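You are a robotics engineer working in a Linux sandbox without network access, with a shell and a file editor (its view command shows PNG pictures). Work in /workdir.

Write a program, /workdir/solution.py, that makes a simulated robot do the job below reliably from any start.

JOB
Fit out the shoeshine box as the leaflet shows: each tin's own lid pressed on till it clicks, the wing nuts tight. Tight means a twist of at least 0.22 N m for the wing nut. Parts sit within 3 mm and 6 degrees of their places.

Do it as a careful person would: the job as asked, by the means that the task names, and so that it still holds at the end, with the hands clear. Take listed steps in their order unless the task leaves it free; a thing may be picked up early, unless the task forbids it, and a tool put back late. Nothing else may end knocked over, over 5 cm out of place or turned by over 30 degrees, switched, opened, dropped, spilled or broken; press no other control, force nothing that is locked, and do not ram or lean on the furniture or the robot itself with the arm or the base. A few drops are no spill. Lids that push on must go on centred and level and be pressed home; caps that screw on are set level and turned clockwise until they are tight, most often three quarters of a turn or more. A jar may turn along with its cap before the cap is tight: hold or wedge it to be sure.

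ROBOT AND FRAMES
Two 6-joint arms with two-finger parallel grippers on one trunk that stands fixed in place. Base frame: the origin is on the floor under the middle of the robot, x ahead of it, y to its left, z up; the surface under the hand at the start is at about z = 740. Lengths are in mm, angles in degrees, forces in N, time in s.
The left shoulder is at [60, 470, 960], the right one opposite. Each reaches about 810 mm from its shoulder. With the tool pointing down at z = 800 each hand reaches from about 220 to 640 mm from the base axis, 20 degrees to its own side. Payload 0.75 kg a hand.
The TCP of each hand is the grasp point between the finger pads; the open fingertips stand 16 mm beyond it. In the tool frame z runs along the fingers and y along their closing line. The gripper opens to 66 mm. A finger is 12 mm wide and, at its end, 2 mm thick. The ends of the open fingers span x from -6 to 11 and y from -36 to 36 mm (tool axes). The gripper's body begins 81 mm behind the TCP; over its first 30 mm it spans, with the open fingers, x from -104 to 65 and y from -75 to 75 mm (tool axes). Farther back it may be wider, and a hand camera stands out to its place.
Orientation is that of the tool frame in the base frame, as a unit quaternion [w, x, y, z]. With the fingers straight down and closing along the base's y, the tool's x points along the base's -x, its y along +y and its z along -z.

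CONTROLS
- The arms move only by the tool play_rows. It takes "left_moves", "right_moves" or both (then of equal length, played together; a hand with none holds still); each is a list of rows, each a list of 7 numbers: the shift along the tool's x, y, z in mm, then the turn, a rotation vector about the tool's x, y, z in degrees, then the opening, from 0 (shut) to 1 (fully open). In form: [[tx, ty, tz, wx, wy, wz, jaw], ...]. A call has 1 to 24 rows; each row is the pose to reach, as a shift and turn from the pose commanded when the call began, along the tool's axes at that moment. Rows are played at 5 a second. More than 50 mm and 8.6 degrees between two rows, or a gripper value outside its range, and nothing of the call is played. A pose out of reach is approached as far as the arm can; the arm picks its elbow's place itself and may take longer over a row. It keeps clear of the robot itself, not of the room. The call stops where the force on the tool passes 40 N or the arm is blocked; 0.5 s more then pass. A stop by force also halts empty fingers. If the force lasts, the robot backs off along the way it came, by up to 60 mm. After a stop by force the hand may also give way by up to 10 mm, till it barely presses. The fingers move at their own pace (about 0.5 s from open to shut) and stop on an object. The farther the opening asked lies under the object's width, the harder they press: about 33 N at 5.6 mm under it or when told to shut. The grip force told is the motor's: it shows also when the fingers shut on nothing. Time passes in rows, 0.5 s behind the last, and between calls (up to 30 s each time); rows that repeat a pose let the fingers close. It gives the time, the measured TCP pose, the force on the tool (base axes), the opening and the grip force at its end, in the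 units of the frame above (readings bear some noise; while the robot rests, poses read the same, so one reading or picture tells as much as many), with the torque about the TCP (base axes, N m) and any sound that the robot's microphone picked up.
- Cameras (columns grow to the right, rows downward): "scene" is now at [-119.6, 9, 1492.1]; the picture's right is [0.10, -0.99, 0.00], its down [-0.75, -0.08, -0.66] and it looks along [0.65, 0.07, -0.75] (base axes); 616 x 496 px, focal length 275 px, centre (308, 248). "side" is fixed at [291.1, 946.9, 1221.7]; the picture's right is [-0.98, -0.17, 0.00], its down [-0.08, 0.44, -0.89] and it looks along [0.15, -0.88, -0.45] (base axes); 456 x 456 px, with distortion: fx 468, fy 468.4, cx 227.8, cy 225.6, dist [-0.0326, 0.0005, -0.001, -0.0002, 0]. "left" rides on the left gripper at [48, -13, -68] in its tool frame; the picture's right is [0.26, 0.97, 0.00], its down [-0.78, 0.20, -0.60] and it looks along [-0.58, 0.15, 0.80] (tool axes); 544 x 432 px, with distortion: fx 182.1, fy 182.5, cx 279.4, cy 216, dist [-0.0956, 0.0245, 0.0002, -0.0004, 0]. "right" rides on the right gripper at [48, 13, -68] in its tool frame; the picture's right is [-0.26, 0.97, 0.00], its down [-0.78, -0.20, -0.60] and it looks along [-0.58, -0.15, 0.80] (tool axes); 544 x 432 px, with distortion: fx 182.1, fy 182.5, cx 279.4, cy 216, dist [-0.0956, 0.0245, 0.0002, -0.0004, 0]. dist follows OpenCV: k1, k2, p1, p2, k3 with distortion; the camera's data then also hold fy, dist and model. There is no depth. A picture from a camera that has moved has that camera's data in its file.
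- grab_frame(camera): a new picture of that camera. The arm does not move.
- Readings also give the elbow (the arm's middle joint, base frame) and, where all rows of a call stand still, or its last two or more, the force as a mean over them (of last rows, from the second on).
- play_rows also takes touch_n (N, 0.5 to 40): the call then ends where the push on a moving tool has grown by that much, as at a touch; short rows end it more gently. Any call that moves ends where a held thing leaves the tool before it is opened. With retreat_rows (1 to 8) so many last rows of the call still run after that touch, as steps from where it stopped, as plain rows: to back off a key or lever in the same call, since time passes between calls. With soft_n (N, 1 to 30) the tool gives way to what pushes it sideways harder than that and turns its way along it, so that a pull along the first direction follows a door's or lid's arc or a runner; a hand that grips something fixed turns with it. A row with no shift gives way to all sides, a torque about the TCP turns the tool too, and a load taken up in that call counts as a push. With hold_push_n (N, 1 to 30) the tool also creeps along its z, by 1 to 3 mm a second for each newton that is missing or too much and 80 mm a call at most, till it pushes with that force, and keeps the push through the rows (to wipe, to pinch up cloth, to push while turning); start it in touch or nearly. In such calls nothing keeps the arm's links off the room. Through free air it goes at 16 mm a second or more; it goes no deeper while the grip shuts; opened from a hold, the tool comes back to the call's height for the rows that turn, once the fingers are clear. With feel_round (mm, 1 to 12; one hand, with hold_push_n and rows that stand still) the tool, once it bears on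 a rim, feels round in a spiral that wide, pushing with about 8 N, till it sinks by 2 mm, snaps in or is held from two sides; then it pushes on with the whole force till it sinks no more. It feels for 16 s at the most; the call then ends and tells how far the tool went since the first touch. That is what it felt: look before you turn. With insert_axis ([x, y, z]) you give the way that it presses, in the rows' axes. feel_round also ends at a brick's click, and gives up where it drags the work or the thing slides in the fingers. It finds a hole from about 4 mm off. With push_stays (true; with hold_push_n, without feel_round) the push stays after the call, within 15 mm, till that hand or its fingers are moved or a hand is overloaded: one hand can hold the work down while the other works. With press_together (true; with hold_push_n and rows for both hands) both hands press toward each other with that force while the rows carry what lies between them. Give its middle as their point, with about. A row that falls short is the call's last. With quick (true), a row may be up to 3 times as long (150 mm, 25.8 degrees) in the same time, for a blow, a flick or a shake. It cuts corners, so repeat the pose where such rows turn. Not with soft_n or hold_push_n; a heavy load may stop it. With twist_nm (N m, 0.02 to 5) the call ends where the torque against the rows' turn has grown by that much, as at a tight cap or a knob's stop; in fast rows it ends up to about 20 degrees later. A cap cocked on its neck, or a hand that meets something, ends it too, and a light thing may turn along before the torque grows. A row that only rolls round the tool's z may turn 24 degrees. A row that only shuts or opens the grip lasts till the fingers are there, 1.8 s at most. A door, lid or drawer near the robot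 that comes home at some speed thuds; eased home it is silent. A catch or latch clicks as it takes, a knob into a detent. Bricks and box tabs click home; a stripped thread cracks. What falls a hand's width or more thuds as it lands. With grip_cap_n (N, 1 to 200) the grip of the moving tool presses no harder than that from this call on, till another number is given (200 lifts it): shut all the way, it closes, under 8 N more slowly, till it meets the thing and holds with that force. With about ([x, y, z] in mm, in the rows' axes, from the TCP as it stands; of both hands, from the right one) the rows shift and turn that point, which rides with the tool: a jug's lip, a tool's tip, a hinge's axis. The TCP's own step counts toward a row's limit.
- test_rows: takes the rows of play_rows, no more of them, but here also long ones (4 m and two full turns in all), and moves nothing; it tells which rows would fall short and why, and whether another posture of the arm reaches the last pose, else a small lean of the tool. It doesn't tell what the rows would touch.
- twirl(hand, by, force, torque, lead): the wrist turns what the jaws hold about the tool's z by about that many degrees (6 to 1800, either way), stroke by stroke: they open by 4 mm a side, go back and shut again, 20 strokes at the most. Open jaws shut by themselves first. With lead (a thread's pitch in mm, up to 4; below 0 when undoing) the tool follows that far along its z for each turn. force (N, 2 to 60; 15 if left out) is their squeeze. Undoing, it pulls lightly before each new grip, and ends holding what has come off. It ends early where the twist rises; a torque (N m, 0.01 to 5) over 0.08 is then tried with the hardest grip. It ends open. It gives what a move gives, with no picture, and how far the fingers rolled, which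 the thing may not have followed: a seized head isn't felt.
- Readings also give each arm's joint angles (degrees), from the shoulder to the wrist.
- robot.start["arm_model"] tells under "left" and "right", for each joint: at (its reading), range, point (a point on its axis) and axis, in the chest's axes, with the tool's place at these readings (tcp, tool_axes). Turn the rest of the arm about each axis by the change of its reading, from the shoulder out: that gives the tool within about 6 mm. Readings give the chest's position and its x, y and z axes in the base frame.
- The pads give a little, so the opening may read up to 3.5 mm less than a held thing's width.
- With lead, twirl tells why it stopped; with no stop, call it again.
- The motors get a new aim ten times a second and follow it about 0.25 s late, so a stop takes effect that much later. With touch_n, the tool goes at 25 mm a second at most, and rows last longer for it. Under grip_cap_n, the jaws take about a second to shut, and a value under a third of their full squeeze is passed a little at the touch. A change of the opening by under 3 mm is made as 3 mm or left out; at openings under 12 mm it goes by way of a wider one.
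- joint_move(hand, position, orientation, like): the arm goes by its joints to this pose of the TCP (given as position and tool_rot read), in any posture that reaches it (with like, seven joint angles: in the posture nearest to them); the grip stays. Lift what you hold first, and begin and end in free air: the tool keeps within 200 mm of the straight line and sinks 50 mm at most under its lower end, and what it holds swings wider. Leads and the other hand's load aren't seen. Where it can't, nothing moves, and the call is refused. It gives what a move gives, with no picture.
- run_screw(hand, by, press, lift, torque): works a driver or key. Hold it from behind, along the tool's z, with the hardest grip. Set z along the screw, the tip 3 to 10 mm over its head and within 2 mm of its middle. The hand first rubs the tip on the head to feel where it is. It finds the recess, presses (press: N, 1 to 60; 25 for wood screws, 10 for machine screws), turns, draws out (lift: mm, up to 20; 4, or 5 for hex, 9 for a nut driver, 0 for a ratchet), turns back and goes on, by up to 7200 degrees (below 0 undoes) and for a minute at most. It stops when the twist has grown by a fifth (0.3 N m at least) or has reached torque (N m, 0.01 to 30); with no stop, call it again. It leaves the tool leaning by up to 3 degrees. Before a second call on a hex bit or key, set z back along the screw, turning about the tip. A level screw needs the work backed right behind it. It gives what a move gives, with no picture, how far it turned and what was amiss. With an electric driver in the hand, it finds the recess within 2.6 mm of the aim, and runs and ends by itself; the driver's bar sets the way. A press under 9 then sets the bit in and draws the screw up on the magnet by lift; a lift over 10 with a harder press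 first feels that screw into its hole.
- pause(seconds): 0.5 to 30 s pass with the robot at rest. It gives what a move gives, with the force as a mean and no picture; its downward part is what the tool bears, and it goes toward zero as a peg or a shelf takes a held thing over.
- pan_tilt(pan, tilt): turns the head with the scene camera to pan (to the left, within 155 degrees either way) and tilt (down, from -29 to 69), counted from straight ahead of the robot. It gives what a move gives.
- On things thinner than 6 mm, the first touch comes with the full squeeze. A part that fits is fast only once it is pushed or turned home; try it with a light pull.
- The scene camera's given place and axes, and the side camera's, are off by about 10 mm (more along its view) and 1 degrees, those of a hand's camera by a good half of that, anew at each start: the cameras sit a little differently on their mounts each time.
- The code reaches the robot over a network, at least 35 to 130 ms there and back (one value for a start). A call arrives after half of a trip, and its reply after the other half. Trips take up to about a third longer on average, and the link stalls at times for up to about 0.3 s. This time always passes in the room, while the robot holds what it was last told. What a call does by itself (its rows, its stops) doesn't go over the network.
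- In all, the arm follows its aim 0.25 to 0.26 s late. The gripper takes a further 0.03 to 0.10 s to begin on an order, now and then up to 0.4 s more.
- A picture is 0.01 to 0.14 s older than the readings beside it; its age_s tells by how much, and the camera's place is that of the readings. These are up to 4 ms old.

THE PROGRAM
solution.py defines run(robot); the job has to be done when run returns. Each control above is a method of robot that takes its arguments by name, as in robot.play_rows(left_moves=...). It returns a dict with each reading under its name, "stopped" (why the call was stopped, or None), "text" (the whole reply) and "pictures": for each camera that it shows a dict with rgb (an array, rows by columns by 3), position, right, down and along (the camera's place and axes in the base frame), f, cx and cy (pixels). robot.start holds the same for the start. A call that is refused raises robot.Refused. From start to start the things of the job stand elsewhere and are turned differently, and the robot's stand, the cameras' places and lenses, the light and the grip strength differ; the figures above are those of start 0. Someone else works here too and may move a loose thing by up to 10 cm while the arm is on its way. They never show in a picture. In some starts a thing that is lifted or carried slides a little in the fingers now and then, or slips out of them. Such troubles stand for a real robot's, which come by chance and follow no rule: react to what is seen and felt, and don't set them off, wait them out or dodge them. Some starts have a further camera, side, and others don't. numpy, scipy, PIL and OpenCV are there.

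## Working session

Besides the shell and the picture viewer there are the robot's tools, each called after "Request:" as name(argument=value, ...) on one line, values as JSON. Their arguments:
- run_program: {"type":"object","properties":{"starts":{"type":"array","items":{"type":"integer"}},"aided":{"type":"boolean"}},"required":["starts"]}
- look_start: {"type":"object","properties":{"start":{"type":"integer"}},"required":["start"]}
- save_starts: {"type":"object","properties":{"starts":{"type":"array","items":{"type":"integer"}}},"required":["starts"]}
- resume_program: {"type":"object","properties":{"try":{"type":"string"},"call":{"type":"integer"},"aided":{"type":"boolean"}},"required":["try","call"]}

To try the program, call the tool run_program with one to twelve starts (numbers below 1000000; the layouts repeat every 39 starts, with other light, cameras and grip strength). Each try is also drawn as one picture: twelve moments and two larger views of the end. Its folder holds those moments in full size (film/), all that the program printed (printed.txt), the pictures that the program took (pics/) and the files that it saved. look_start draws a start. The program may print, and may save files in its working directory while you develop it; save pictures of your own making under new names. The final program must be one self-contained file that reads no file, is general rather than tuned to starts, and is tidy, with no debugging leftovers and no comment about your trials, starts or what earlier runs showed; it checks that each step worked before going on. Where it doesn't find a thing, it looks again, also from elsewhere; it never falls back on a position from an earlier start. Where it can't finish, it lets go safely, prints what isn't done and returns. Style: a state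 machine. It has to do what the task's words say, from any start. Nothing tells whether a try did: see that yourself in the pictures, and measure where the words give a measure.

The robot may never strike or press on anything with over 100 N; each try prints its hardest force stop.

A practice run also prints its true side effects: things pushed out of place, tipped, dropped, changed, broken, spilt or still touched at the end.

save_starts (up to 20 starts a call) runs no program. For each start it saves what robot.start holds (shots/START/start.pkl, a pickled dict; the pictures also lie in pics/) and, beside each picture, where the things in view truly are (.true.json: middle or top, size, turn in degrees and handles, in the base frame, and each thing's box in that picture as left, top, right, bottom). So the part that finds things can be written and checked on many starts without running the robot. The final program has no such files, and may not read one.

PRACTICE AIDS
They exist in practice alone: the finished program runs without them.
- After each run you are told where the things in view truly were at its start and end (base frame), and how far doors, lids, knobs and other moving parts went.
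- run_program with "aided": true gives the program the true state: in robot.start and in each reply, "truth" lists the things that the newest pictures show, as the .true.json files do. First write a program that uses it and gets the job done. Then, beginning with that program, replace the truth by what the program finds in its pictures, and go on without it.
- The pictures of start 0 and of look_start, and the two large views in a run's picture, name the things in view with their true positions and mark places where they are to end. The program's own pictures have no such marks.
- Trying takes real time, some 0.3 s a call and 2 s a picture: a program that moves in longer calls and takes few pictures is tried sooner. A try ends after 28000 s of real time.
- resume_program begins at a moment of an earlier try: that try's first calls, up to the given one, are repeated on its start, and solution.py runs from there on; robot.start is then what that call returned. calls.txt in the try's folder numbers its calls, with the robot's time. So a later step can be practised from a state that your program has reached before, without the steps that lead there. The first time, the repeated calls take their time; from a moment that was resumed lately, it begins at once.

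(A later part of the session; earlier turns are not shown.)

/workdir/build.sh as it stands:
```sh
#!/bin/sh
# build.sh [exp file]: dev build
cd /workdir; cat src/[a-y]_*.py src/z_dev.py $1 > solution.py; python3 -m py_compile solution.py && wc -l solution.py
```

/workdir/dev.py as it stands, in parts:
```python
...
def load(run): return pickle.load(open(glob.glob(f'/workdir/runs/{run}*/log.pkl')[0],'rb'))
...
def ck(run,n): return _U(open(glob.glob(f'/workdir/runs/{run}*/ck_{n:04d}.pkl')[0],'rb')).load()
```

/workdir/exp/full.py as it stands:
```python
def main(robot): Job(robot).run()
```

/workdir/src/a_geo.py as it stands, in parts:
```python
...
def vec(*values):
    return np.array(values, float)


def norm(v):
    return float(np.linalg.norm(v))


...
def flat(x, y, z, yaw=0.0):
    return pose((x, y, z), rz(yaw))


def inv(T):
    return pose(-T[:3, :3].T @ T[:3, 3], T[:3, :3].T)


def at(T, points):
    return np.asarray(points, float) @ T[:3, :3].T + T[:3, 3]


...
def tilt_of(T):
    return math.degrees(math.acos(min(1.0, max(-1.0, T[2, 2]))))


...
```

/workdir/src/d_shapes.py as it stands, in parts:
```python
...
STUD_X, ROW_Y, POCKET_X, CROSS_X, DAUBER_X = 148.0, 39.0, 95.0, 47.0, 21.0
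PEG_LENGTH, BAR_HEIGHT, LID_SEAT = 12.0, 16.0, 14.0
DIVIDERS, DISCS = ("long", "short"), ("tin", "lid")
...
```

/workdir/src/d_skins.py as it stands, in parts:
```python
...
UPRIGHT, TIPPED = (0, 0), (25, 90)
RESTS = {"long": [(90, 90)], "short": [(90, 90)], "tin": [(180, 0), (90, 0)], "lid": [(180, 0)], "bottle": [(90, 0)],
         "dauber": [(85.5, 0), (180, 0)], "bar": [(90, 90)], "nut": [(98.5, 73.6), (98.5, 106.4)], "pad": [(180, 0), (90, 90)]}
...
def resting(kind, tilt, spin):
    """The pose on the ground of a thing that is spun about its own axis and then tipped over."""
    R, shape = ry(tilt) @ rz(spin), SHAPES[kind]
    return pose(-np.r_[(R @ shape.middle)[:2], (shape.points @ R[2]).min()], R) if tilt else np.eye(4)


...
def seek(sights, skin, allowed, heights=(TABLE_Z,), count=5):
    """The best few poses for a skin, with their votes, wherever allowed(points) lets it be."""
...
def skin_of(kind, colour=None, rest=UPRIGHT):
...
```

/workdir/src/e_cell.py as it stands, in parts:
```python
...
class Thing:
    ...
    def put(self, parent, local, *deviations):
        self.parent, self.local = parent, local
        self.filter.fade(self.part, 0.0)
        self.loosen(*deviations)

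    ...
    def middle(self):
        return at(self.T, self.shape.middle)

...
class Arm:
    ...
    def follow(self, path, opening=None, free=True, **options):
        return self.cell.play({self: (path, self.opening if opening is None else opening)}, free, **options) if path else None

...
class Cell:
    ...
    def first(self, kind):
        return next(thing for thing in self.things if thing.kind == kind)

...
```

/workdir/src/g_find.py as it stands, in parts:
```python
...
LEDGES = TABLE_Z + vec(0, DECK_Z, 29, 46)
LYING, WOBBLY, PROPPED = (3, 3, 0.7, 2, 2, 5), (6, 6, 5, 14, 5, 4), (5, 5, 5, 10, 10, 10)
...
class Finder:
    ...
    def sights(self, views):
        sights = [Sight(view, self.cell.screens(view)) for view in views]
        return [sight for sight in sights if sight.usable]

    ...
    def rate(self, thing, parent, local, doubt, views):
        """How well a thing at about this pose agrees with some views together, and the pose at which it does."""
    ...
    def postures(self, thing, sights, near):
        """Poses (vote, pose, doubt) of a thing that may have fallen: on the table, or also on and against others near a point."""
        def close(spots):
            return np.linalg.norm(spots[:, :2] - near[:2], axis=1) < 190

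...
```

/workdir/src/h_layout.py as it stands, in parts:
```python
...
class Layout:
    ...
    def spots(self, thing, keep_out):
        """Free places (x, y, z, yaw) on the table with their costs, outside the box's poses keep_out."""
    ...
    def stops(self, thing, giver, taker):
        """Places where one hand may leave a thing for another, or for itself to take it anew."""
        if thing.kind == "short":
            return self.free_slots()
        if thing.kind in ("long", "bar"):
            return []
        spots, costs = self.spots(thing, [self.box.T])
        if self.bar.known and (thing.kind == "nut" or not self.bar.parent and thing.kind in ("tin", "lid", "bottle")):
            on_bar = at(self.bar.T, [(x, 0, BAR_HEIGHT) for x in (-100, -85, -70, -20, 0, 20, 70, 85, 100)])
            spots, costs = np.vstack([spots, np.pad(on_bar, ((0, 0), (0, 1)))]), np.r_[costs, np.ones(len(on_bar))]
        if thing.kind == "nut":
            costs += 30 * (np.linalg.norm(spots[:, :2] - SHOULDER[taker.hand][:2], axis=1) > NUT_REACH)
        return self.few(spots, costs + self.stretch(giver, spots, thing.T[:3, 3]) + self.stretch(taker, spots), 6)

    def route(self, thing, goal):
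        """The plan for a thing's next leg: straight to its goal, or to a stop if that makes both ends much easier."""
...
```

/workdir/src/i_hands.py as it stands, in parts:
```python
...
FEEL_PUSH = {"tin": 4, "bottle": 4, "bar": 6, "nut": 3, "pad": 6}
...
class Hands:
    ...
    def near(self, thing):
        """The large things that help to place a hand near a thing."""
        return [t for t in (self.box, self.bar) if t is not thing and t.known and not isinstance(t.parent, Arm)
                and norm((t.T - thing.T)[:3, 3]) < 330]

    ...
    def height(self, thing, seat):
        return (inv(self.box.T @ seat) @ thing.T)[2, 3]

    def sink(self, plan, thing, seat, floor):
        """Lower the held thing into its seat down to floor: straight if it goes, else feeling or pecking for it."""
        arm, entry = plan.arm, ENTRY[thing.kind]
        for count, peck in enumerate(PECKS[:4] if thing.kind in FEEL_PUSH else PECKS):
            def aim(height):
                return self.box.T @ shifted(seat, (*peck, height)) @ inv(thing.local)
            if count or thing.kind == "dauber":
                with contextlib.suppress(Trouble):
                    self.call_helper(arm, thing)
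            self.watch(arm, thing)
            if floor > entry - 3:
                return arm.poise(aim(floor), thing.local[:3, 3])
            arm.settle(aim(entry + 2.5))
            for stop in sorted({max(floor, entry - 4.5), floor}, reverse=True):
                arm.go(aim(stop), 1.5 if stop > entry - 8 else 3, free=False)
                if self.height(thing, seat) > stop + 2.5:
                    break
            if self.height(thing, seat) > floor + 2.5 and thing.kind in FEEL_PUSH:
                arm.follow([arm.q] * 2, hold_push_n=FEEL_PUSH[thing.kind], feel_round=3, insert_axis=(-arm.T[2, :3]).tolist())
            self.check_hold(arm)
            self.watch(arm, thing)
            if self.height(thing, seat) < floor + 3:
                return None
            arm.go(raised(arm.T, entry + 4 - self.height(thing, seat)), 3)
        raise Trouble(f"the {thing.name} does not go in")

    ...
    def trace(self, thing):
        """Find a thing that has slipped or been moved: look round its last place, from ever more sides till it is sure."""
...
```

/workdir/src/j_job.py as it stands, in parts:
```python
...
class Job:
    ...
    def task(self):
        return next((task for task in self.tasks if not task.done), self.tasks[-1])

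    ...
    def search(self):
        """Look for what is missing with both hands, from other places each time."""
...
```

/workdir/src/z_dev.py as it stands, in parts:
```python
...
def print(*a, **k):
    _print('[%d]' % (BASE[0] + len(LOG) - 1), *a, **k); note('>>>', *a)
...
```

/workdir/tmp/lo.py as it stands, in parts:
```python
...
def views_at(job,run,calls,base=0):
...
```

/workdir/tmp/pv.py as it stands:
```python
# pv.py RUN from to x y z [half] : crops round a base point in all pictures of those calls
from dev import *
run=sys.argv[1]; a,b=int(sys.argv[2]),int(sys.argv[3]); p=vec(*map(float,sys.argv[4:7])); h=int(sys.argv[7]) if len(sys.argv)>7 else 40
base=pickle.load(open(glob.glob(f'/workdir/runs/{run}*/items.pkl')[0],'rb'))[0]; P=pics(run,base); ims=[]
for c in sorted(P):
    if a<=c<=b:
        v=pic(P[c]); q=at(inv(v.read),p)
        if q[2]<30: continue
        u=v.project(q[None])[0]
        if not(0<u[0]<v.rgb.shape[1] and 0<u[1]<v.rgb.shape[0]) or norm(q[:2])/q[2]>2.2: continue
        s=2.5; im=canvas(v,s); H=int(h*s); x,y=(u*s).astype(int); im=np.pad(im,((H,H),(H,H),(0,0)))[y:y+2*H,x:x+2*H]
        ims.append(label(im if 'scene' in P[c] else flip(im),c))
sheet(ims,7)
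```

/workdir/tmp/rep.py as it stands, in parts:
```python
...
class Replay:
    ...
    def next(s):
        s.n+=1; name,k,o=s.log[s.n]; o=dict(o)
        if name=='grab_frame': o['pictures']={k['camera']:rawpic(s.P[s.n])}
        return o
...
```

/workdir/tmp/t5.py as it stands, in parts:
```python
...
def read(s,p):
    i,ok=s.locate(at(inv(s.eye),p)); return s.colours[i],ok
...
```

View /workdir/runs/071_start2019/film.png

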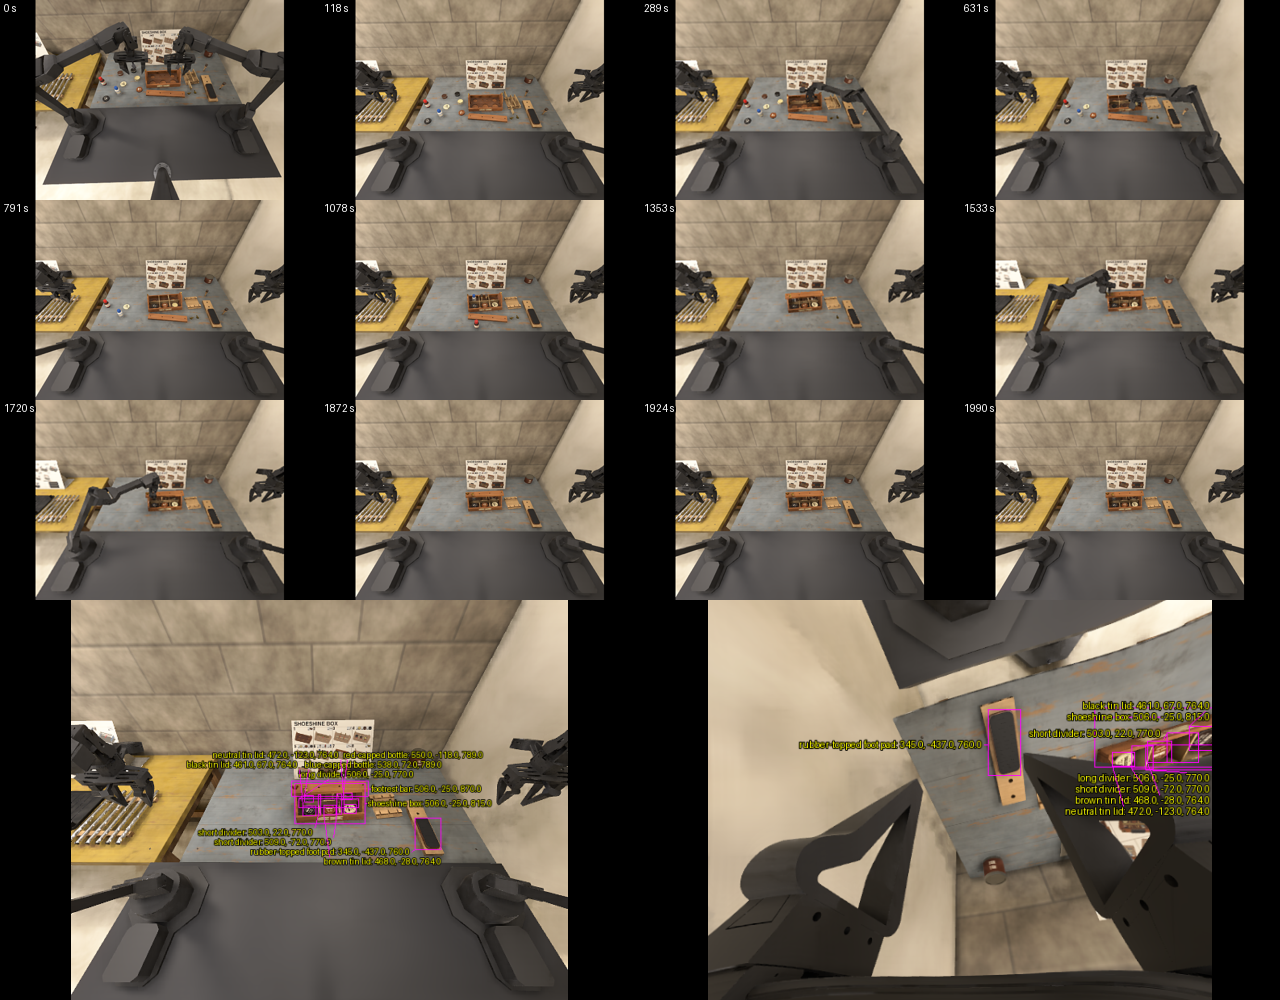

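```bash
cd /workdir && ls -l --time-style=full-iso runs/071_start2010/film.png runs/071_start2021/film.png runs/070_start293/film.png | cut -c30-; awk -F'[][]' '{split($2,a,"-"); if (a[1]>=745 && a[1]<=784 || a[1]>=827 && a[1]<=849) print}' runs/071_start2019/trace.txt | cut -c1-200; sed -n '764,776p' runs/071_start2019/calls.txt | cut -c1-220; grep -h "first touch" runs/071*/trace.txt runs/069*/trace.txt | grep -o "first touch: \[[^]]*\]" | tr '\n' ' '
```

```text
499 1970-01-01 00:00:00.000000000 +0000 runs/070_start293/film.png
577 1970-01-01 00:00:00.000000000 +0000 runs/071_start2010/film.png
732 1970-01-01 00:00:00.000000000 +0000 runs/071_start2021/film.png
[745]   look l box 0.70/104 bar - nut 0.78/49 d (-0.1 -0.1 0.0 -0.0 -0.0 -0.2)  w30.0
[747]   look l nut 0.75/55 d (0.0 0.1 -0.0 -0.0 -0.0 -0.0)  w30.0
[753]   look l nut 0.79/55 d (-0.3 -0.6 0.2 0.0 -0.3 0.1)  w16.0
== [745-753] t1224 cpu0 PICK -> INSERT 
[755]   look l box 0.85/138 bar 0.85/70 nut 0.76/55 d (-0.2 -0.1 0.3 0.0 0.3 -0.1) seat (1.3 1.7 44.4) tilt 0.0 w16.0
[757]   look l box 0.84/91 bar 0.75/49 nut 0.78/55 d (-0.2 -0.1 0.2 -0.2 1.0 0.2) seat (-0.5 -0.1 19.6) tilt 0.5 w16.0
[759]   look l box 0.85/90 bar 0.70/45 nut 0.82/56 d (-0.1 -0.0 0.1 -0.1 0.3 0.1) seat (-0.7 0.5 15.6) tilt 0.1 w16.0
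[766]    !! play_rows None ['the left tool went since the first touch: [-7.8, 3.6, 0.5]']
[767]   look l box 0.62/113W bar 0.17/29 nut 0.81/54 d (-0.2 -0.1 -0.5 0.1 0.2 0.2) seat (-3.7 -6.3 7.1) tilt 1.7 w15.7
[770]   look l box 0.61/113W bar 0.16/29 nut 0.80/54 d (0.0 0.0 -0.1 0.1 0.1 -0.0) seat (-3.4 -6.1 7.0) tilt 1.8 w15.7
[771]   look r box 0.44/25 bar 0.82/53 nut 0.50/12 d (0.0 0.0 -0.0 -0.0 0.0 0.0) seat (-3.1 -5.5 7.0) tilt 1.7 w66.1
== [753-771] t1260 cpu2 INSERT -> RECOVER 
== [771-775] t1267 cpu0 RECOVER -> LOOK_OVER 
== [775-779] t1279 cpu0 LOOK_OVER -> PLAN missing ['wing nut']
== [779-779] t1279 cpu0 PLAN -> TRACE 
[783]   look l box 0.77/159 bar 0.82/73 d (0.2 0.1 0.2 0.3 -0.0 -0.0)  w65.8
[783]   locate wing nut 2 merit 0.88 (301.4 -484.3 747.3) tilt 98 yaw -129 (3, 3, 0.7, 2, 2, 5) cpu 2 true []
== [779-794] t1334 cpu34 TRACE -> LOOK_OVER 
[827]   look l nut 0.70/54 d (-0.2 0.3 0.3 -1.5 -0.5 -0.1)  w16.5
[829]   look l box 0.80/130 bar 0.82/55 nut 0.76/55 d (-0.0 0.1 0.1 0.3 0.3 0.0) seat (-1.9 1.9 42.5) tilt 0.3 w16.5
[831]   look l box 0.81/93 bar 0.72/49 nut 0.77/55 d (0.0 0.0 -0.1 0.1 0.4 0.1) seat (1.1 1.9 25.4) tilt 0.6 w16.5
[833]   look l box 0.81/87 bar 0.66/41 nut 0.79/56 d (-0.1 0.0 0.2 0.0 -0.1 -0.1) seat (0.7 -1.4 12.6) tilt 0.2 w16.5
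[840]    !! play_rows stopped in row 2 (left hand): it sank and bears again, or is held from two sides; the commanded pose is now the measured one ['the left tool went since the first touch: [-0.2, 0.
[841]   look l box 0.85/64 bar 0.89/42 nut 0.84/56 d (0.1 0.0 0.6 -0.3 0.4 -0.3) seat (0.4 0.4 7.0) tilt 0.9 w16.5
[849]   look l box 0.81/220 bar 0.71/83 nut 0.77/51 d (0.0 -0.1 -0.1 0.1 0.0 0.6) seat (-0.0 -0.0 5.2) tilt 0.1 w30.5
== [827-849] t1432 cpu1 INSERT -> VERIFY 
== [849-849] t1432 cpu0 VERIFY -> SCREW (0.1 5.2 0.1) 
== [849-963] t1594 cpu2 SCREW -> LOOK_OVER (494.6 126.2 877.6) 
764 1237.0 s play_rows
765 1238.6 s play_rows
766 1252.3 s play_rows
767 1252.4 s grab_frame
768 1258.4 s play_rows
769 1259.5 s play_rows
770 1259.6 s grab_frame
771 1260.1 s grab_frame
772 1262.1 s play_rows
773 1264.0 s play_rows
774 1265.3 s play_rows
775 1267.1 s play_rows
776 1272.6 s play_rows
first touch: [-2.2, 0.3, -6.4] first touch: [0.7, 1.3, -2.3] first touch: [1.1, 2.6, -2.5] first touch: [-0.5, -0.3, 0.4] first touch: [0.2, 0.7, -5.5] first touch: [2.7, -1.5, -5.6] first touch: [0.4, 0.2, -10.4] first touch: [2.3, -0.6, -4.1] first touch: [-5.0, -2.3, -0.2] first touch: [-0.2, 0.0, -10.4] first touch: [-3.7, -0.5, -14.5] first touch: [-7.8, 3.6, 0.5] first touch: [-0.2, 0.4, -5.5] first touch: [0.5, -0.2, -1.9] first touch: [-2.5, -4.6, -6.0] first touch: [0.1, 2.5, -0.6] first touch: [-3.2, 3.6, -6.2] first touch: [1.8, 0.1, -3.7] first touch: [-1.1, 2.9, -12.5] first touch: [-0.6, 5.3, -0.2] first touch: [-0.3, 0.2, -0.4] first touch: [-1.1, -3.3, -2.5] first touch: [0.8, -0.3, -0.7] first touch: [2.5, 4.3, -0.2] first touch: [-4.2, 1.0, 0.3] first touch: [-1.9, 4.0, 0.5] first touch: [-0.4, 1.0, -1.9] first touch: [-1.4, -4.2, -28.0] first touch: [-0.3, 0.1, -0.6] first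 touch: [-4.3, -4.1, -0.1] first touch: [-1.9, -1.1, -11.5] first touch: [-0.7, -0.3, -2.1] first touch: [0.3, -0.1, -3.9] first touch: [-0.9, 0.3, -5.4] first touch: [0.0, 0.5, -4.3] 
```

```bash
cd /workdir && cat src/g_find.py
```

```text
# ---------------------------------------------------------------- keeping track of the things

SURVEY = (((300, 330, 990), -10, -20, -50), ((310, 420, 1000), -5, 5, 0), ((500, 480, 1000), 0, 20, -30),
          ((470, 370, 1000), -10, 30, 0), ((420, 170, 1000), -40, 25, 35), ((330, 90, 960), -55, 12, -15))
LANDMARKS = ("box", "bar", "leaflet")
RACK_SLOTS = [flat(0, y, 6) for y in (42, 0, -42)]
LEAST_VOTE = {"leaflet": 0.0, "long": 0.0, "short": 0.0, "bottle": 0.1, "tin": 0.08, "lid": 0.08}
LEAST_SCORE = {"nut": 0.61, "lid": 0.58, "tin": 0.58, "bottle": 0.58, "dauber": 0.6, "pad": 0.62}
PLAIN_SCORE = 0.7
FLIP_MARGIN = {"tin": 0.03, "lid": 0.14}
LEDGES = TABLE_Z + vec(0, DECK_Z, 29, 46)
LYING, WOBBLY, PROPPED = (3, 3, 0.7, 2, 2, 5), (6, 6, 5, 14, 5, 4), (5, 5, 5, 10, 10, 10)


def vantages(arm, variety=0.0):
    """Poses from which a hand sees its half of the table."""
    s = -SIDE[arm.hand]
    return [pose(vec(x, s * y, z) + variety * RANDOM.uniform(-40, 40, 3) * vec(1, 1.5, 0.5),
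                 leaning(s * heading + variety * RANDOM.uniform(-20, 20), lean) @ rz(-s * roll))
            for (x, y, z), heading, lean, roll in SURVEY]


def nearest_first(views, T):
    return sorted(views, key=lambda view: norm((view.frame().T - T)[:3, 3]))


class Finder:
    """Looks for things by their colours, and makes sure of them by their edges."""

    def __init__(self, cell):
        self.cell, self.table, self.ghosts = cell, cell.add("table", "table"), []

    def room_for(self, thing, near=None):
        """A test of where a thing may stand: on the table, in no other thing, and close to near if given."""
        others = [t for t in self.cell.things if t.known and t not in (thing, self.table) and not t.parent
                  and {t.kind, thing.kind} != {"pad", "rest"}]
        margin = 0.4 * skin_of(thing.kind, thing.colour).width

        def allowed(spots):
            on = at(inv(self.table.T if self.table.known else flat(580, 0, TABLE_Z)), spots)
            free = (abs(on[:, 1]) < TABLE_HALF[1] - 15) & (on[:, 0] > 5 - TABLE_HALF[0]) & (on[:, 0] < 190)
            for other in others:
                on = at(inv(other.T), spots)[:, :2]
                if other.kind in ROUND_KINDS:
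                    free &= np.linalg.norm(on, axis=1) > other.shape.high[0] + margin
                else:
                    free &= ((on < other.shape.low[:2] - margin) | (on > other.shape.high[:2] + margin)).any(1)
            for ghost in self.ghosts if thing.kind == "nut" else ():
                free &= np.linalg.norm(spots - ghost, axis=1) > 15
            return free if near is None else free & (np.linalg.norm(spots[:, :2] - near[:2], axis=1) < 170)
        return allowed

    def edge_score(self, thing, T, views, deviations):
        """How well a thing at about T would lie on the edges in some views. Nothing is taken in."""
        thing.put(None, T, *deviations)
        fits = [fit for fit in (self.cell.measure(view, thing, take=False) for view in views) if fit]
        thing.local = None
        amounts = [min(fit.amount, 80) for fit in fits]
        return (sum(fit.score * amount for fit, amount in zip(fits, amounts)) + 0.55 * 20) / (sum(amounts) + 20)

    def candidates(self, thing, sights, near):
        """Poses where a thing may be, with their votes."""
        skin, rack = skin_of(thing.kind, thing.colour), self.cell.first("rack")
        if thing.kind in DIVIDERS:
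            dividers = [t for t in self.cell.things if t.kind in DIVIDERS and t.known]
            slots = [rack.T @ slot for slot in RACK_SLOTS if rack.known]
            slots = [T for T in slots if all(norm((T - t.T)[:3, 3]) > 20 for t in dividers)]
            return [(poll(sights, skin, np.r_[T[:3, 3], yaw_of(T)][None])[0], T) for T in slots]
        found = seek(sights, skin, self.room_for(thing, near), [TABLE_Z + 5 * (thing.kind == "pad")])
        if thing.kind == "pad":
            found += seek(sights, skin_of("pad", None, TIPPED), self.room_for(thing, near), count=3)
            found = [(vote, *self.rate(thing, None, T, WOBBLY, [sight.view for sight in sights])) for vote, T in found]
            found = [(vote + min(0, score - 0.95) + min(0, headroom(thing, T) + 3) / 20, T) for vote, score, T in found]
        return [(vote, T @ flat(0, 0, 0, yaw)) for vote, T in found for yaw in (0, 180)[:1 + (thing.kind == "box")]]

    def find(self, things, sights, voters, near=None):
        """Look for things that may be taken for one another, by their colours in the voters' sights, and share the places out."""
        views, places, rated = [sight.view for sight in sights], [], {}
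        for looks, thing in {(t.kind, t.colour): t for t in things}.items():
            doubt = self.doubt(thing, len(views) == 1 and thing.kind in LANDMARKS)
            for vote, T in self.candidates(thing, voters, near):
                score = self.edge_score(thing, T, views, doubt)
                least = -0.03 if score > PLAIN_SCORE else LEAST_VOTE.get(thing.kind, 0.15)
                if vote > least and score > LEAST_SCORE.get(thing.kind, 0.52):
                    places += [T] * all(norm((T - place)[:2, 3]) > 30 for place in places)
                    key = looks, int(np.argmin([norm((T - place)[:2, 3]) for place in places]))
                    rated[key] = max(rated.get(key, (0,)), (vote + 2 * score, T, doubt), key=lambda entry: entry[0])
        table = [[rated.get(((t.kind, t.colour), k), (0,)) for k in range(len(places))] for t in things]
        merits = np.array([[max(0, entry[0] - 1.0) for entry in row] for row in table])
        pairs = [pair for pair in zip(*linear_sum_assignment(merits, maximize=True)) if merits[pair]]
        for row, column in pairs:
            thing, (_, T, doubt) = things[row], table[row][column]
            thing.put(None, T, *doubt)
            for view in nearest_first(views, T):
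                self.cell.measure(view, thing)
            for sight in sights:
                sight.cover(thing.shape, inv(sight.eye) @ thing.T, 2.5)

    @staticmethod
    def doubt(thing, wide=False):
        """How far a thing may be from where its colours put it."""
        if thing.kind == "pad":
            return 3, 3, 2, 4, 2, 2
        shift, yaw = (20, 3) if wide else (3, 15) if thing.kind == "nut" else (3, 2)
        return shift, shift, FLAT, FLAT, FLAT, FLAT if thing.kind in ROUND_KINDS else yaw

    def sights(self, views):
        sights = [Sight(view, self.cell.screens(view)) for view in views]
        return [sight for sight in sights if sight.usable]

    def find_all(self, things, views, near=None):
        """Look for those things that are not known, in this order; tins and lids are told apart together.

        What is glossy may glare in the hands' views from above, so in the end the head's view has the say alone.
        """
        sights = self.sights(views) if not all(thing.known for thing in things) else []
        heads = [sight for sight in sights if not sight.view.arm and len(sights) > 1]
        for thing, voters in itertools.product(things, (sights, sights, heads)):
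            kinds = DISCS if thing.kind in DISCS else (thing.kind,)
            if voters and not thing.known:
                self.find([t for t in things if t.kind in kinds and not t.known], sights, voters, near)

    def take_bearings(self, views):
        """Find the large things, and by them the errors of cameras and arms, anew till all the views agree."""
        head, box, bar = views[0], self.cell.first("box"), self.cell.first("bar")
        for least in (0.93, 0.92, 0.9, 0.88, 0.85, 0.8, 0):
            self.cell.forget()
            self.find_all([box, bar], [head])
            if not box.known:
                continue
            for view in views[1:]:
                self.cell.measure_fingers(view)
            amounts = {view: len(seen_pieces(view, box.shape, inv(view.frame().T) @ box.T)[0]) for view in views[1:]}
            self.follow_up(sorted(amounts, key=amounts.get, reverse=True), [box, bar])
            self.find_all([self.cell.first("leaflet")], [head])
            doubt = (14, 35, FLAT, FLAT, FLAT, 1)
            places = [flat(x, 0, TABLE_Z) for x in range(550, 720, 20)]
            self.table.put(None, max(places, key=lambda T: self.edge_score(self.table, T, views, doubt)), *doubt)
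            self.follow_up(views, [self.table])
            if min(self.agreement([view for view in views if view.arm is arm], things)
                   for arm in (None, *self.cell.arms.values()) for things in ([box, bar], [self.table])) >= least:
                return

    def agreement(self, views, things):
        """How well some things lie on the edges in some views, as a share of what is usual."""
        fits = [(fit, USUAL_SCORE.get(t.kind, 0.75)) for view in views for t in things
                if t.known and (fit := self.cell.measure(view, t, take=False))]
        return (sum(fit.amount * fit.score / usual for fit, usual in fits) + 4) / (sum(fit.amount for fit, _ in fits) + 5)

    def rate(self, thing, parent, local, doubt, views):
        """How well a thing at about this pose agrees with some views together, and the pose at which it does."""
        results, views = [], nearest_first(views, parent.T @ local if parent else local)
        for first in [view for view in views if view.arm][:3] or views:
            with self.cell.filter.trial():
                thing.put(parent, local, *doubt)
                self.follow_up(sorted(views, key=lambda view: view is not first), [thing])
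                results.append((self.agreement(views, [thing]), thing.local))
        return max(results, key=lambda result: result[0])

    def postures(self, thing, sights, near):
        """Poses (vote, pose, doubt) of a thing that may have fallen: on the table, or also on and against others near a point."""
        def close(spots):
            return np.linalg.norm(spots[:, :2] - near[:2], axis=1) < 190

        found = [(vote, T, self.doubt(thing)) for vote, T in self.candidates(thing, sights, None)]
        if thing.kind in DIVIDERS:
            found = [(0.4, T, LEANING) for _, T, _ in found]
        for rest in RESTS[thing.kind]:
            found += [entry + (LYING,) for entry in seek(sights, skin_of(thing.kind, thing.colour, rest), self.room_for(thing))]
        tilts = [(tilt, 90 * (thing.kind not in ROUND_KINDS)) for tilt in range(0, 181, 30)]
        for rest in [] if near is None else [UPRIGHT] + RESTS["nut"] if thing.kind == "nut" else tilts:
            skin, heights = skin_of(thing.kind, thing.colour, rest), LEDGES if rest[0] else np.r_[LEDGES, near[2]]
            found += [entry + (PROPPED,) for entry in seek(sights, skin, close, heights, 3)]
        found = [entry for entry in sorted(found, key=lambda entry: -entry[0])[:12] if entry[0] > -0.1]
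        box = self.cell.first("box")
        if near is not None and thing.kind in DISCS and box.known:
            floors = [box.T @ flat(x, y, DECK_Z) for x in (-POCKET_X, 0, POCKET_X) for y in (-ROW_Y, ROW_Y)]
            floors += [t.T @ flat(0, 0, LID_SEAT + 6) for t in self.cell.things if t.kind == "tin" and t.known and t.seated]
            found += [(0.1, T @ resting(thing.kind, tilt, 0), PROPPED) for T in floors if close(T[None, :3, 3]) for tilt in (0, 180)]
        return found

    def locate(self, thing, views, last=None, propped=False, guesses=()):
        """The pose, however a thing lies, that agrees best with the colours and edges in some views: (merit, pose, doubt)."""
        others = [(t.shape, t.T) for t in self.cell.things if t.known and t is not self.table]
        deck = [(DECK_SHAPE, T) for shape, T in others if shape is SHAPES["box"]]

        def gap(T, solids):
            return min([gap_between(thing.shape, T, *solid, 3) for solid in solids] + [headroom(thing, T)])

        best = (0.0, None, None)
        for vote, T, doubt in [*self.postures(thing, self.sights(views), last if propped else None), *guesses]:
            score, T = self.rate(thing, None, T, doubt, views)
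            caps = thing.kind == "lid" and tilt_of(T) < 40
            solids = [other for other in others if not (caps and other[0] is SHAPES["tin"])]
            on_tins = [(inv(place) @ T)[:3, 3] for shape, place in others if caps and shape is SHAPES["tin"]]
            score -= max([LID_SEAT - 2 - on[2] for on in on_tins if norm(on[:2]) < 15] + [0]) / 20
            merit = score - 0.1 * (thing.kind in DISCS and tilt_of(T) > 90) + min(vote, 0.5) / 2 + min(0, gap(T, solids) + 2) / 20
            merit -= (doubt is PROPPED) * (0.06 + 0.2 * (gap(raised(T, -7), others + deck) > -1))
            merit -= 0.3 * (thing.kind in DISCS and tilt_of(T) > 90 and not thing.dropped)
            merit -= 0 if last is None else min(0.1, norm((T[:3, 3] - last)[:2]) / 2000)
            best = max(best, (merit, T, doubt), key=lambda entry: entry[0])
        return best

    def turn_over(self, thing, views):
        """A fallen divider, a tin and a lid look much the same either way up: set right which way it is."""
        ways = sorted((thing.T, thing.T @ pose(EZ * thing.shape.high[2], rx(180))), key=tilt_of)
        (up, upright), (down, overturned) = (self.rate(thing, None, way, LYING, views) for way in ways)
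        if tilt_of(ways[0]) < 45 and thing.kind in DISCS:
            best = overturned if down > up + FLIP_MARGIN[thing.kind] else upright
        else:
            best = overturned if down + 0.02 * np.sign(ways[1][:3, 2] @ thing.T[:3, 2]) > up else upright
        if best[:3, 2] @ thing.T[:3, 2] < 0:
            thing.put(None, best, *LYING)
            self.follow_up(views, [thing])

    def look_round(self, fallen, views):
        """What has fallen may have knocked its neighbours: follow them up, and give up those that don't show."""
        for thing in self.cell.things:
            if thing.known and not thing.parent and thing.kind in GRASPS and thing is not fallen:
                if gap_between(thing.shape, thing.T, fallen.shape, fallen.T, 100) < 100:
                    doubts = thing.doubts + [LEANING] * (thing.kind in DIVIDERS and not thing.fallen)
                    fits = [fit for view in views if view.arm and (fit := self.cell.measure(view, thing, doubts=doubts))]
                    if len(fits) > 1 and not any(fit.good for fit in fits):
                        thing.lose()

    def follow_up(self, views, things):
        """Take in how some things lie in some views; what does not fit at first may fit after the rest."""
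        pairs = [(view, thing) for view in views for thing in things if thing.known]
        for _ in range(2):
            pairs = [pair for pair in pairs if (fit := self.cell.measure(*pair)) and not fit.good]

    def confirm(self, thing, view):
        """Make sure of a standing thing that did not show well: look for it round its last place, or go by faint edges there."""
        faint = self.cell.measure(view, thing, False, thing.doubts)
        thing.lose()
        self.find_all([thing], [view], thing.last[:3, 3])
        if thing.known and not ((fit := self.cell.measure(view, thing, take=False)) and fit.good):
            thing.local = None
        if not thing.known and faint and faint.amount > 40 and faint.score > 0.64 * USUAL_SCORE[thing.kind]:
            thing.put(None, thing.last, faint.doubt)
            self.cell.take_in(view, thing, faint)
        return thing.known

    def refresh(self):
        """Look over the table from the head: notice what is no longer where it was, and find what has not been seen."""
        view, box = self.cell.picture(), self.cell.first("box")
        loose = [t for t in self.cell.things if t.known and not t.parent and t.kind in GRASPS and not t.fallen]
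        sight = Sight(view, self.cell.screens(view, loose))
        fit = self.cell.measure(view, box, False, box.doubts) if box.known else None
        if fit and fit.good and norm(unstep(inv(box.T) @ view.frame().T @ fit.T) * vec(1, 1, 0, 0, 0, 3)) > 5:
            self.cell.measure(view, box, doubts=box.doubts[1:])
        elif fit and not fit.good and fit.amount > 40:
            box.local = None
        for thing in loose:
            place = np.r_[thing.T[:3, 3], yaw_of(thing.T)][None]
            vote, share = sight.agreement(skin_of(thing.kind, thing.colour), place, 80)
            if share[0] > 0.4 and vote[0] < 0:
                fit = self.cell.measure(view, thing, take=False)
                if fit and not fit.good:
                    thing.lose()
        self.find_all([t for t in self.cell.things if t.local is None and not t.lost], [view])
```

```bash
cd /workdir && cat > tmp/n7.py <<'E'
import pickle,glob,re,numpy as np
for d in sorted(glob.glob('runs/06[69]_start*')+glob.glob('runs/071_start*')):
    try: L=pickle.load(open(d+'/log.pkl','rb'))
    except Exception as e: continue
    tr=open(d+'/trace.txt').read().split('\n')
    for i,(n,k,o) in enumerate(L):
        if 'feel_round' in k:
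            h='left' if 'left_moves' in k else 'right'
            prev=next(L[j][2] for j in range(i-1,0,-1) if L[j][0]=='play_rows')
            look=next((l for l in tr if l.startswith('[%d]'%(i+1)) and 'look' in l),'')
            kind=re.findall(r'(\w+) [\d.]+/\d+W?',look); seat=re.search(r'seat \(([^)]*)\)',look)
            went=re.search(r'first touch: (\[[^]]*\])',o['text'])
            dz=o[h+'_position'][2]-prev[h+'_position'][2]
            print(d[5:],i,kind[-1] if kind else '?', 'dz %.1f'%dz,'fz before %.1f'%prev[h+'_wrist_force'][2],'went',went and went.group(1),'seat',seat and seat.group(1),'W' if re.search(r'box [\d.]+/\d+W',look) else '')
E
./py tmp/n7.py | sort -k3,3 | cut -c1-150
```

```text
069_start283 582 bar dz -28.1 fz before 6.6 went [-1.4, -4.2, -28.0] seat 0.9 0.2 0.9 
069_start289 665 bar dz -3.8 fz before 0.6 went [-0.7, -0.3, -2.1] seat 1.2 0.7 0.6 
071_start2010 621 bar dz -4.6 fz before 1.1 went [0.7, 1.3, -2.3] seat -1.0 0.6 0.2 
071_start2019 710 bar dz -14.3 fz before 12.9 went [-3.7, -0.5, -14.5] seat 1.6 0.9 1.1 
071_start2020 655 bar dz -4.1 fz before 1.4 went [0.5, -0.2, -1.9] seat 0.6 0.9 0.0 
066_start267 642 bottle dz -4.3 fz before 2.3 went [0.5, -0.3, 0.6] seat 1.7 1.5 1.3 
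071_start2011 620 bottle dz -4.2 fz before 0.9 went [-0.5, -0.3, 0.4] seat 1.7 0.7 1.1 
071_start2021 546 bottle dz -0.5 fz before 17.9 went [0.1, 2.5, -0.6] seat 1.2 2.5 7.2 
071_start2021 556 bottle dz -6.1 fz before 8.4 went [-3.2, 3.6, -6.2] seat -3.0 -0.5 1.2 
066_start260 800 nut dz -2.8 fz before 5.2 went [-5.6, -3.6, 0.2] seat 0.0 0.0 7.8 W
069_start287 850 nut dz -1.3 fz before -0.3 went [-4.3, -4.1, -0.1] seat -0.1 0.4 8.1 W
069_start291 652 nut dz -4.2 fz before 5.7 went [0.3, -0.1, -3.9] seat 0.1 0.4 7.1 
069_start292 837 nut dz -4.6 fz before 10.6 went [0.0, 0.5, -4.3] seat 0.3 0.3 6.8 
071_start2017 697 nut dz -4.2 fz before 8.5 went [2.3, -0.6, -4.1] seat -0.1 0.7 6.7 
071_start2017 861 nut dz -2.7 fz before 2.6 went [-5.0, -2.3, -0.2] seat -0.1 0.6 7.6 W
071_start2019 766 nut dz -3.5 fz before -0.2 went [-7.8, 3.6, 0.5] seat -3.7 -6.3 7.1 W
071_start2019 840 nut dz -5.4 fz before 5.7 went [-0.2, 0.4, -5.5] seat 0.4 0.4 7.0 
071_start2021 893 nut dz -3.8 fz before 1.0 went [1.8, 0.1, -3.7] seat -0.3 1.5 8.2 
066_start258 984 pad dz -10.3 fz before 14.1 went [-0.2, -0.6, -10.4] seat -0.3 -0.1 -0.9 
066_start263 955 pad dz -10.5 fz before 8.3 went [-1.0, -1.0, -10.6] seat 1.0 -0.4 -2.4 
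066_start264 926 pad dz -10.0 fz before 4.4 went [0.5, 0.4, -9.6] seat 0.2 0.9 0.3 
066_start266 949 pad dz -11.9 fz before 9.6 went [-0.2, 1.2, -12.1] seat -2.1 0.1 -0.6 
066_start268 1048 pad dz -9.8 fz before 9.9 went [0.0, -0.1, -9.9] seat -0.0 -0.8 -1.6 
066_start269 946 pad dz -10.3 fz before 13.7 went [-0.5, -0.8, -10.4] seat 1.2 0.8 -0.9 
069_start282 1015 pad dz -0.7 fz before 12.7 went [-0.6, 5.3, -0.2] seat 7.0 -1.7 7.3 
069_start282 1028 pad dz -0.5 fz before 12.6 went [-0.3, 0.2, -0.4] seat 1.9 0.6 5.8 
069_start282 1040 pad dz -2.7 fz before 3.0 went [-1.1, -3.3, -2.5] seat -6.2 -7.4 10.1 
069_start282 1053 pad dz -0.9 fz before 8.3 went [0.8, -0.3, -0.7] seat 1.3 -1.3 4.8 
069_start282 1079 pad dz -0.5 fz before 4.6 went [2.5, 4.3, -0.2] seat 5.2 -4.2 9.7 
069_start282 1092 pad dz 0.3 fz before 12.9 went [-4.2, 1.0, 0.3] seat 1.6 4.9 9.0 
069_start282 1105 pad dz -0.2 fz before 13.9 went [-1.9, 4.0, 0.5] seat 4.2 1.5 8.0 
069_start282 1117 pad dz -2.3 fz before 10.2 went [-0.4, 1.0, -1.9] seat 6.0 4.0 14.0 W
069_start287 982 pad dz -11.6 fz before 4.9 went [-1.9, -1.1, -11.5] seat -0.4 -1.2 -0.8 
069_start291 929 pad dz -5.4 fz before 4.9 went [-0.9, 0.3, -5.4] seat -1.3 -0.1 -0.8 
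071_start2010 976 pad dz -7.4 fz before 2.6 went [1.1, 2.6, -2.5] seat -2.1 1.5 -0.7 
071_start2011 977 pad dz -12.4 fz before 3.7 went [0.2, 0.7, -5.5] seat -1.0 -0.2 -1.0 
071_start2013 961 pad dz -12.1 fz before 3.3 went [0.4, 0.2, -10.4] seat 0.7 -0.7 -1.1 
071_start2018 903 pad dz -10.2 fz before 13.0 went [-0.2, 0.0, -10.4] seat -1.1 0.0 -0.8 
071_start2020 988 pad dz -5.9 fz before 5.1 went [-2.5, -4.6, -6.0] seat 3.5 0.3 -0.3 
071_start2021 1029 pad dz -12.3 fz before 8.6 went [-1.1, 2.9, -12.5] seat -4.4 -0.2 -0.9 
066_start264 270 tin dz -6.3 fz before 3.5 went [0.8, 0.4, -6.1] seat 1.2 1.5 -0.7 
069_start287 331 tin dz -0.7 fz before 5.9 went [-0.3, 0.1, -0.6] seat 0.6 -0.2 2.2 
071_start2010 308 tin dz -6.3 fz before 4.6 went [-2.2, 0.3, -6.4] seat 1.0 -0.7 -0.7 
071_start2012 304 tin dz -6.1 fz before 1.9 went [2.7, -1.5, -5.6] seat -1.7 -0.3 0.1 W
```

```bash
cd /workdir && grep -h "real" runs/069*/printed.txt | tr '\n' ' '; echo; cat > tmp/e1.py <<'E'
from tmp.ed import *
sub('i_hands','''            if self.height(thing, seat) > floor + 2.5 and thing.kind in FEEL_PUSH:
                arm.follow([arm.q] * 2, hold_push_n=FEEL_PUSH[thing.kind], feel_round=3, insert_axis=(-arm.T[2, :3]).tolist())
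''','''            if self.height(thing, seat) > floor + 2.5 and thing.kind in FEEL_PUSH:
                self.feel_in(arm, thing, seat, floor)
''')
sub('i_hands','''    def sink(self, plan, thing, seat, floor):''','''    def feel_in(self, arm, thing, seat, floor):
        """Feel round for the seat. A nut gets a straight push first: one that is on its stud would drag the box along."""
        if thing.kind == "nut":
            arm.follow([arm.q] * 8, hold_push_n=FEEL_PUSH["nut"])
            if self.height(thing, seat) < floor + 3.5:
                return
        arm.follow([arm.q] * 2, hold_push_n=FEEL_PUSH[thing.kind], feel_round=3, insert_axis=(-arm.T[2, :3]).tolist())

    def sink(self, plan, thing, seat, floor):''')
E
./py tmp/e1.py; cat > tmp/n8.py <<'E'
from rp import *
import time
job=ck('071_start2019',965)
nut=next(t for t in job.things if t.kind=='nut' and not t.seated); bar=job.layout.bar
print('RESTS',RESTS['nut'],'bar',bar.T[:3,3],'BAR_HEIGHT',BAR_HEIGHT)
for rest in RESTS['nut'][:2]:
  for yaw in (0,45,90,135,200,290):
    T=flat(492,79,bar.T[2,3]+BAR_HEIGHT,yaw)@resting('nut',*rest)
    nut.put(None,T,*LYING); t=time.time()
    p=job.layout.route(nut,job.task.goal)
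    print(rest,yaw,nut.middle.round(0),p and (p.arm.hand,round(p.cost,1),p.goal and p.goal.T[:3,3]),'%.1fs'%(time.time()-t))
E
./build.sh "exp/dbg.py exp/full.py"; ./py tmp/n8.py; cat tmp/lo.py | head -30
```

```text
[1148] calls 1149 real 2826 cpu 445 [907] calls 908 real 1742 cpu 172 [1039] calls 1040 real 1898 cpu 172 [1011] calls 1012 real 2110 cpu 307 [977] calls 978 real 1931 cpu 229 [990] calls 991 real 1770 cpu 151 [978] calls 979 real 1805 cpu 190 [1010] calls 1011 real 2104 cpu 260 [1007] calls 1008 real 1766 cpu 142 [937] calls 938 real 1709 cpu 143 [1113] calls 1114 real 1888 cpu 172 [866] calls 867 real 1911 cpu 292 
3487 solution.py
RESTS [(98.5, 73.6), (98.5, 106.4)] bar [505.15 -21.61 862.21] BAR_HEIGHT 16.0
(98.5, 73.6) 0 [492.  79. 886.] None 0.1s
(98.5, 73.6) 45 [492.  79. 886.] None 0.0s
(98.5, 73.6) 90 [492.  79. 886.] ('left', np.float64(5.2), None) 0.5s
(98.5, 73.6) 135 [492.  79. 886.] ('left', np.float64(5.8), None) 0.4s
(98.5, 73.6) 200 [492.  79. 886.] ('left', np.float64(6.5), None) 0.2s
(98.5, 73.6) 290 [492.  79. 886.] ('left', np.float64(13.3), None) 0.1s
(98.5, 106.4) 0 [492.  79. 886.] None 0.0s
(98.5, 106.4) 45 [492.  79. 886.] None 0.0s
(98.5, 106.4) 90 [492.  79. 886.] ('left', np.float64(5.2), None) 0.1s
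(98.5, 106.4) 135 [492.  79. 886.] ('left', np.float64(5.8), None) 0.4s
(98.5, 106.4) 200 [492.  79. 886.] ('left', np.float64(6.5), None) 0.2s
(98.5, 106.4) 290 [492.  79. 886.] ('left', np.float64(13.3), None) 0.2s
# lo.py RUN ck "calls" [name]: offline locate of the lost thing with recorded views
from rp import *
from dev import *
def views_at(job,run,calls,base=0):
    L=load(run); P=pics(run,base); out=[]
    for c in calls:
        o=next(L[i][2] for i in range(c-base,-1,-1) if 'left_position' in L[i][2])
        for a in job.cell.arms.values(): a.arrived(o)
        d=dict(L[c-base][2]['pictures'][L[c-base][1]['camera']]); d['rgb']=cv2.imread(P[c]+'.png')[:,:,::-1]; cam=L[c-base][1]['camera']
        class R:
            def grab_frame(s,camera): return dict(pictures={camera:d})
        job.cell.robot=R(); arm=job.cell.arms.get(cam)
        out.append(job.cell.look(arm,*[t for t in (job.box,job.layout.bar) if t.known and (t is job.box or t.seated)])[0] if arm else job.cell.picture())
    return out
if __name__=='__main__':
    run=sys.argv[1]; job=ck(run,int(sys.argv[2])); job.finder.ghosts=[]; thing=next(t for t in job.things if t.lost); last=thing.last[:3,3]; print(thing.name,last)
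    V=[]
    for c in eval(sys.argv[3]):
        V+=views_at(job,run,[c])
        if len(V)>1:
            t0=time.time(); m,T,d=job.finder.locate(thing,V,last,len(V)>2); print(len(V),'%.2f'%m,T is not None and (at(T,thing.shape.middle).round(),round(tilt_of(T))),d,'%.0fs'%(time.time()-t0),flush=True)
```

```bash
cd /workdir && cat > tmp/e1.py <<'E'
from tmp.ed import *
sub('g_find','''            skin, heights = skin_of(thing.kind, thing.colour, rest), LEDGES if rest[0] else np.r_[LEDGES, near[2]]
            found += [entry + (PROPPED,) for entry in seek(sights, skin, close, heights, 3)]
''','''            skin, heights = skin_of(thing.kind, thing.colour, rest), LEDGES if rest[0] else np.r_[LEDGES, near[2]]
            found += [entry + (PROPPED,) for entry in seek(sights, skin, close, heights, 3)]
            if thing.kind == "nut" and bar.known and bar.seated:
                found += [entry + (LYING,) for entry in seek(sights, skin, on_bar, [bar.T[2, 3] + BAR_HEIGHT], 2)]
''')
sub('g_find','''            return np.linalg.norm(spots[:, :2] - near[:2], axis=1) < 190

''','''            return np.linalg.norm(spots[:, :2] - near[:2], axis=1) < 190

        def on_bar(spots):
            return close(spots) & (abs(at(inv(bar.T), spots)[:, :2]) < (STUD_X - 15, bar.shape.high[1])).all(1)

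        box, bar = self.cell.first("box"), self.cell.first("bar")
''')
sub('g_find','''        box = self.cell.first("box")
        if near is not None and thing.kind in DISCS''','''        if near is not None and thing.kind in DISCS''')
E
./py tmp/e1.py; ./build.sh "exp/dbg.py exp/full.py"; grep -n "def seek" -A32 src/d_skins.py; awk '$1>=779 && $1<=794' runs/071_start2019/calls.txt | grep grab | tr '\n' ' '; ./py tmp/lo.py 071_start2019 779 "[780,783,787,790,794]"
```

```text
3492 solution.py
183:def seek(sights, skin, allowed, heights=(TABLE_Z,), count=5):
184-    """The best few poses for a skin, with their votes, wherever allowed(points) lets it be."""
185-    pitch = float(np.clip(skin.width / 4, 4.5, 20))
186-    swing = min(30.0, 1.5 * math.degrees(pitch / skin.extent))
187-    spots = corners(np.arange(200, 900, pitch), np.arange(-700, 700, pitch), heights)
188-    spots = spots[allowed(spots)]
189-    yaws = np.arange(-skin.turns / 2, skin.turns / 2 + 1e-3, swing)
190-    places = np.column_stack([np.repeat(spots, len(yaws), 0), np.tile(yaws, len(spots))]).astype(np.float32)
191-    for used, kept in ((4, 8000), (16, 900), (None, 300)):
192-        if len(places):
193-            parts = np.array_split(places, 1 + len(places) // 20000)
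194-            places = leading(places, np.hstack([poll(sights, skin, part, used) for part in parts]), kept)
195-    found = []
196-    while len(places) and len(found) < count:
197-        close = np.linalg.norm(places[:, :2] - places[0, :2], axis=1) < 4 * pitch
198-        close &= abs(wrap(places[:, 3] - places[0, 3], max(skin.turns, 180))) < 3 * swing
199-        group, places = places[close][:6], places[~close]
200-        for scale in (0.5, 0.25, 0.12):
201-            jitter = RANDOM.normal(size=(60, 4)) * vec(pitch, pitch, 10 * (len(heights) > 1), min(swing, skin.turns)) * scale
202-            group = np.vstack([group, np.resize(group, jitter.shape) + jitter])
203-            votes = poll(sights, skin, group)
204-            group = group[np.argsort(-votes)[:6]]
205-        found.append((float(votes.max()), flat(*group[0]) @ skin.rest))
206-    return [entry for entry in found if entry[0] > max(vote for vote, _ in found) - 0.3]
207-
208-
209-DISC_PAINTS = {"black": ("black", "black", "lacquer"), "brown": ("brown", "brown", "tan"), "neutral": ("steel", "cream", "ivory")}
210-
211-
212-@functools.lru_cache(maxsize=None)
213-def skin_of(kind, colour=None, rest=UPRIGHT):
214-    if kind == "tin":
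215-        band, polish, lacquer = DISC_PAINTS[colour]
779 1278.7 s grab_frame 780 1279.1 s grab_frame 783 1285.8 s grab_frame 787 1298.0 s grab_frame 790 1311.8 s grab_frame 794 1334.3 s grab_frame wing nut [481.17 118.98 890.21]
2 0.88 (array([ 300., -484.,  747.]), 98) (3, 3, 0.7, 2, 2, 5) 2s
3 0.80 (array([ 541., -220.,  747.]), 98) (3, 3, 0.7, 2, 2, 5) 7s
4 0.80 (array([ 540., -220.,  747.]), 98) (3, 3, 0.7, 2, 2, 5) 10s
5 0.89 (array([455.,  63., 768.]), 19) (5, 5, 5, 10, 10, 10) 12s
```

```bash
cd /workdir && ./py tmp/pv.py 071_start2019 770 794 492 79 885 60; cat > tmp/n9.py <<'E'
from lo import *
run='071_start2019'; job=ck(run,779); thing=next(t for t in job.things if t.lost); last=thing.last[:3,3]
V=views_at(job,run,[780,783,787,790,794]); bar=job.layout.bar
print(bar.seated,bar.T[:3,3])
S=job.finder.sights(V)
for v,T,d in job.finder.postures(thing,S,last): print('%.2f'%v,at(T,thing.shape.middle).round(),round(tilt_of(T)),d)
def near(sp): return np.linalg.norm(sp[:,:2]-vec(492,79),axis=1)<20
for rest in [UPRIGHT]+RESTS['nut']:
    for v,T in seek(S,skin_of('nut',None,rest),near,[bar.T[2,3]+BAR_HEIGHT],2):
        r,T2=job.finder.rate(thing,None,T,LYING,V); print(rest,'%.2f %.2f'%(v,r),at(T2,thing.shape.middle).round(),round(tilt_of(T2)))
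E
./py tmp/n9.py
```

```text
True [497.96 -19.37 862.39]
0.44 [476.  62. 773.] 0 (5, 5, 5, 10, 10, 10)
0.43 [ 308. -484.  747.] 98 (3, 3, 0.7, 2, 2, 5)
0.42 [ 541. -220.  747.] 98 (3, 3, 0.7, 2, 2, 5)
0.40 [ 537. -217.  747.] 98 (3, 3, 0.7, 2, 2, 5)
0.39 [ 310. -487.  750.] 0 (3, 3, 0.02, 0.02, 0.02, 15)
0.38 [477.  81. 771.] 0 (5, 5, 5, 10, 10, 10)
0.37 [ 541. -218.  747.] 98 (3, 3, 0.7, 2, 2, 5)
0.37 [ 594. -391.  747.] 98 (3, 3, 0.7, 2, 2, 5)
0.36 [ 541. -218.  747.] 98 (3, 3, 0.7, 2, 2, 5)
0.36 [ 533. -210.  747.] 98 (3, 3, 0.7, 2, 2, 5)
0.36 [433.   2. 754.] 98 (5, 5, 5, 10, 10, 10)
0.35 [ 310. -488.  747.] 98 (3, 3, 0.7, 2, 2, 5)
(0, 0) -0.02 0.78 [476. 105. 888.] 0
(0, 0) -0.02 0.58 [478. 100. 888.] 0
(98.5, 73.6) -0.02 0.68 [483. 100. 886.] 98
(98.5, 73.6) -0.08 0.65 [484.  98. 886.] 98
(98.5, 106.4) -0.06 0.61 [476.  89. 886.] 98
(98.5, 106.4) -0.06 0.59 [475.  91. 886.] 98
```

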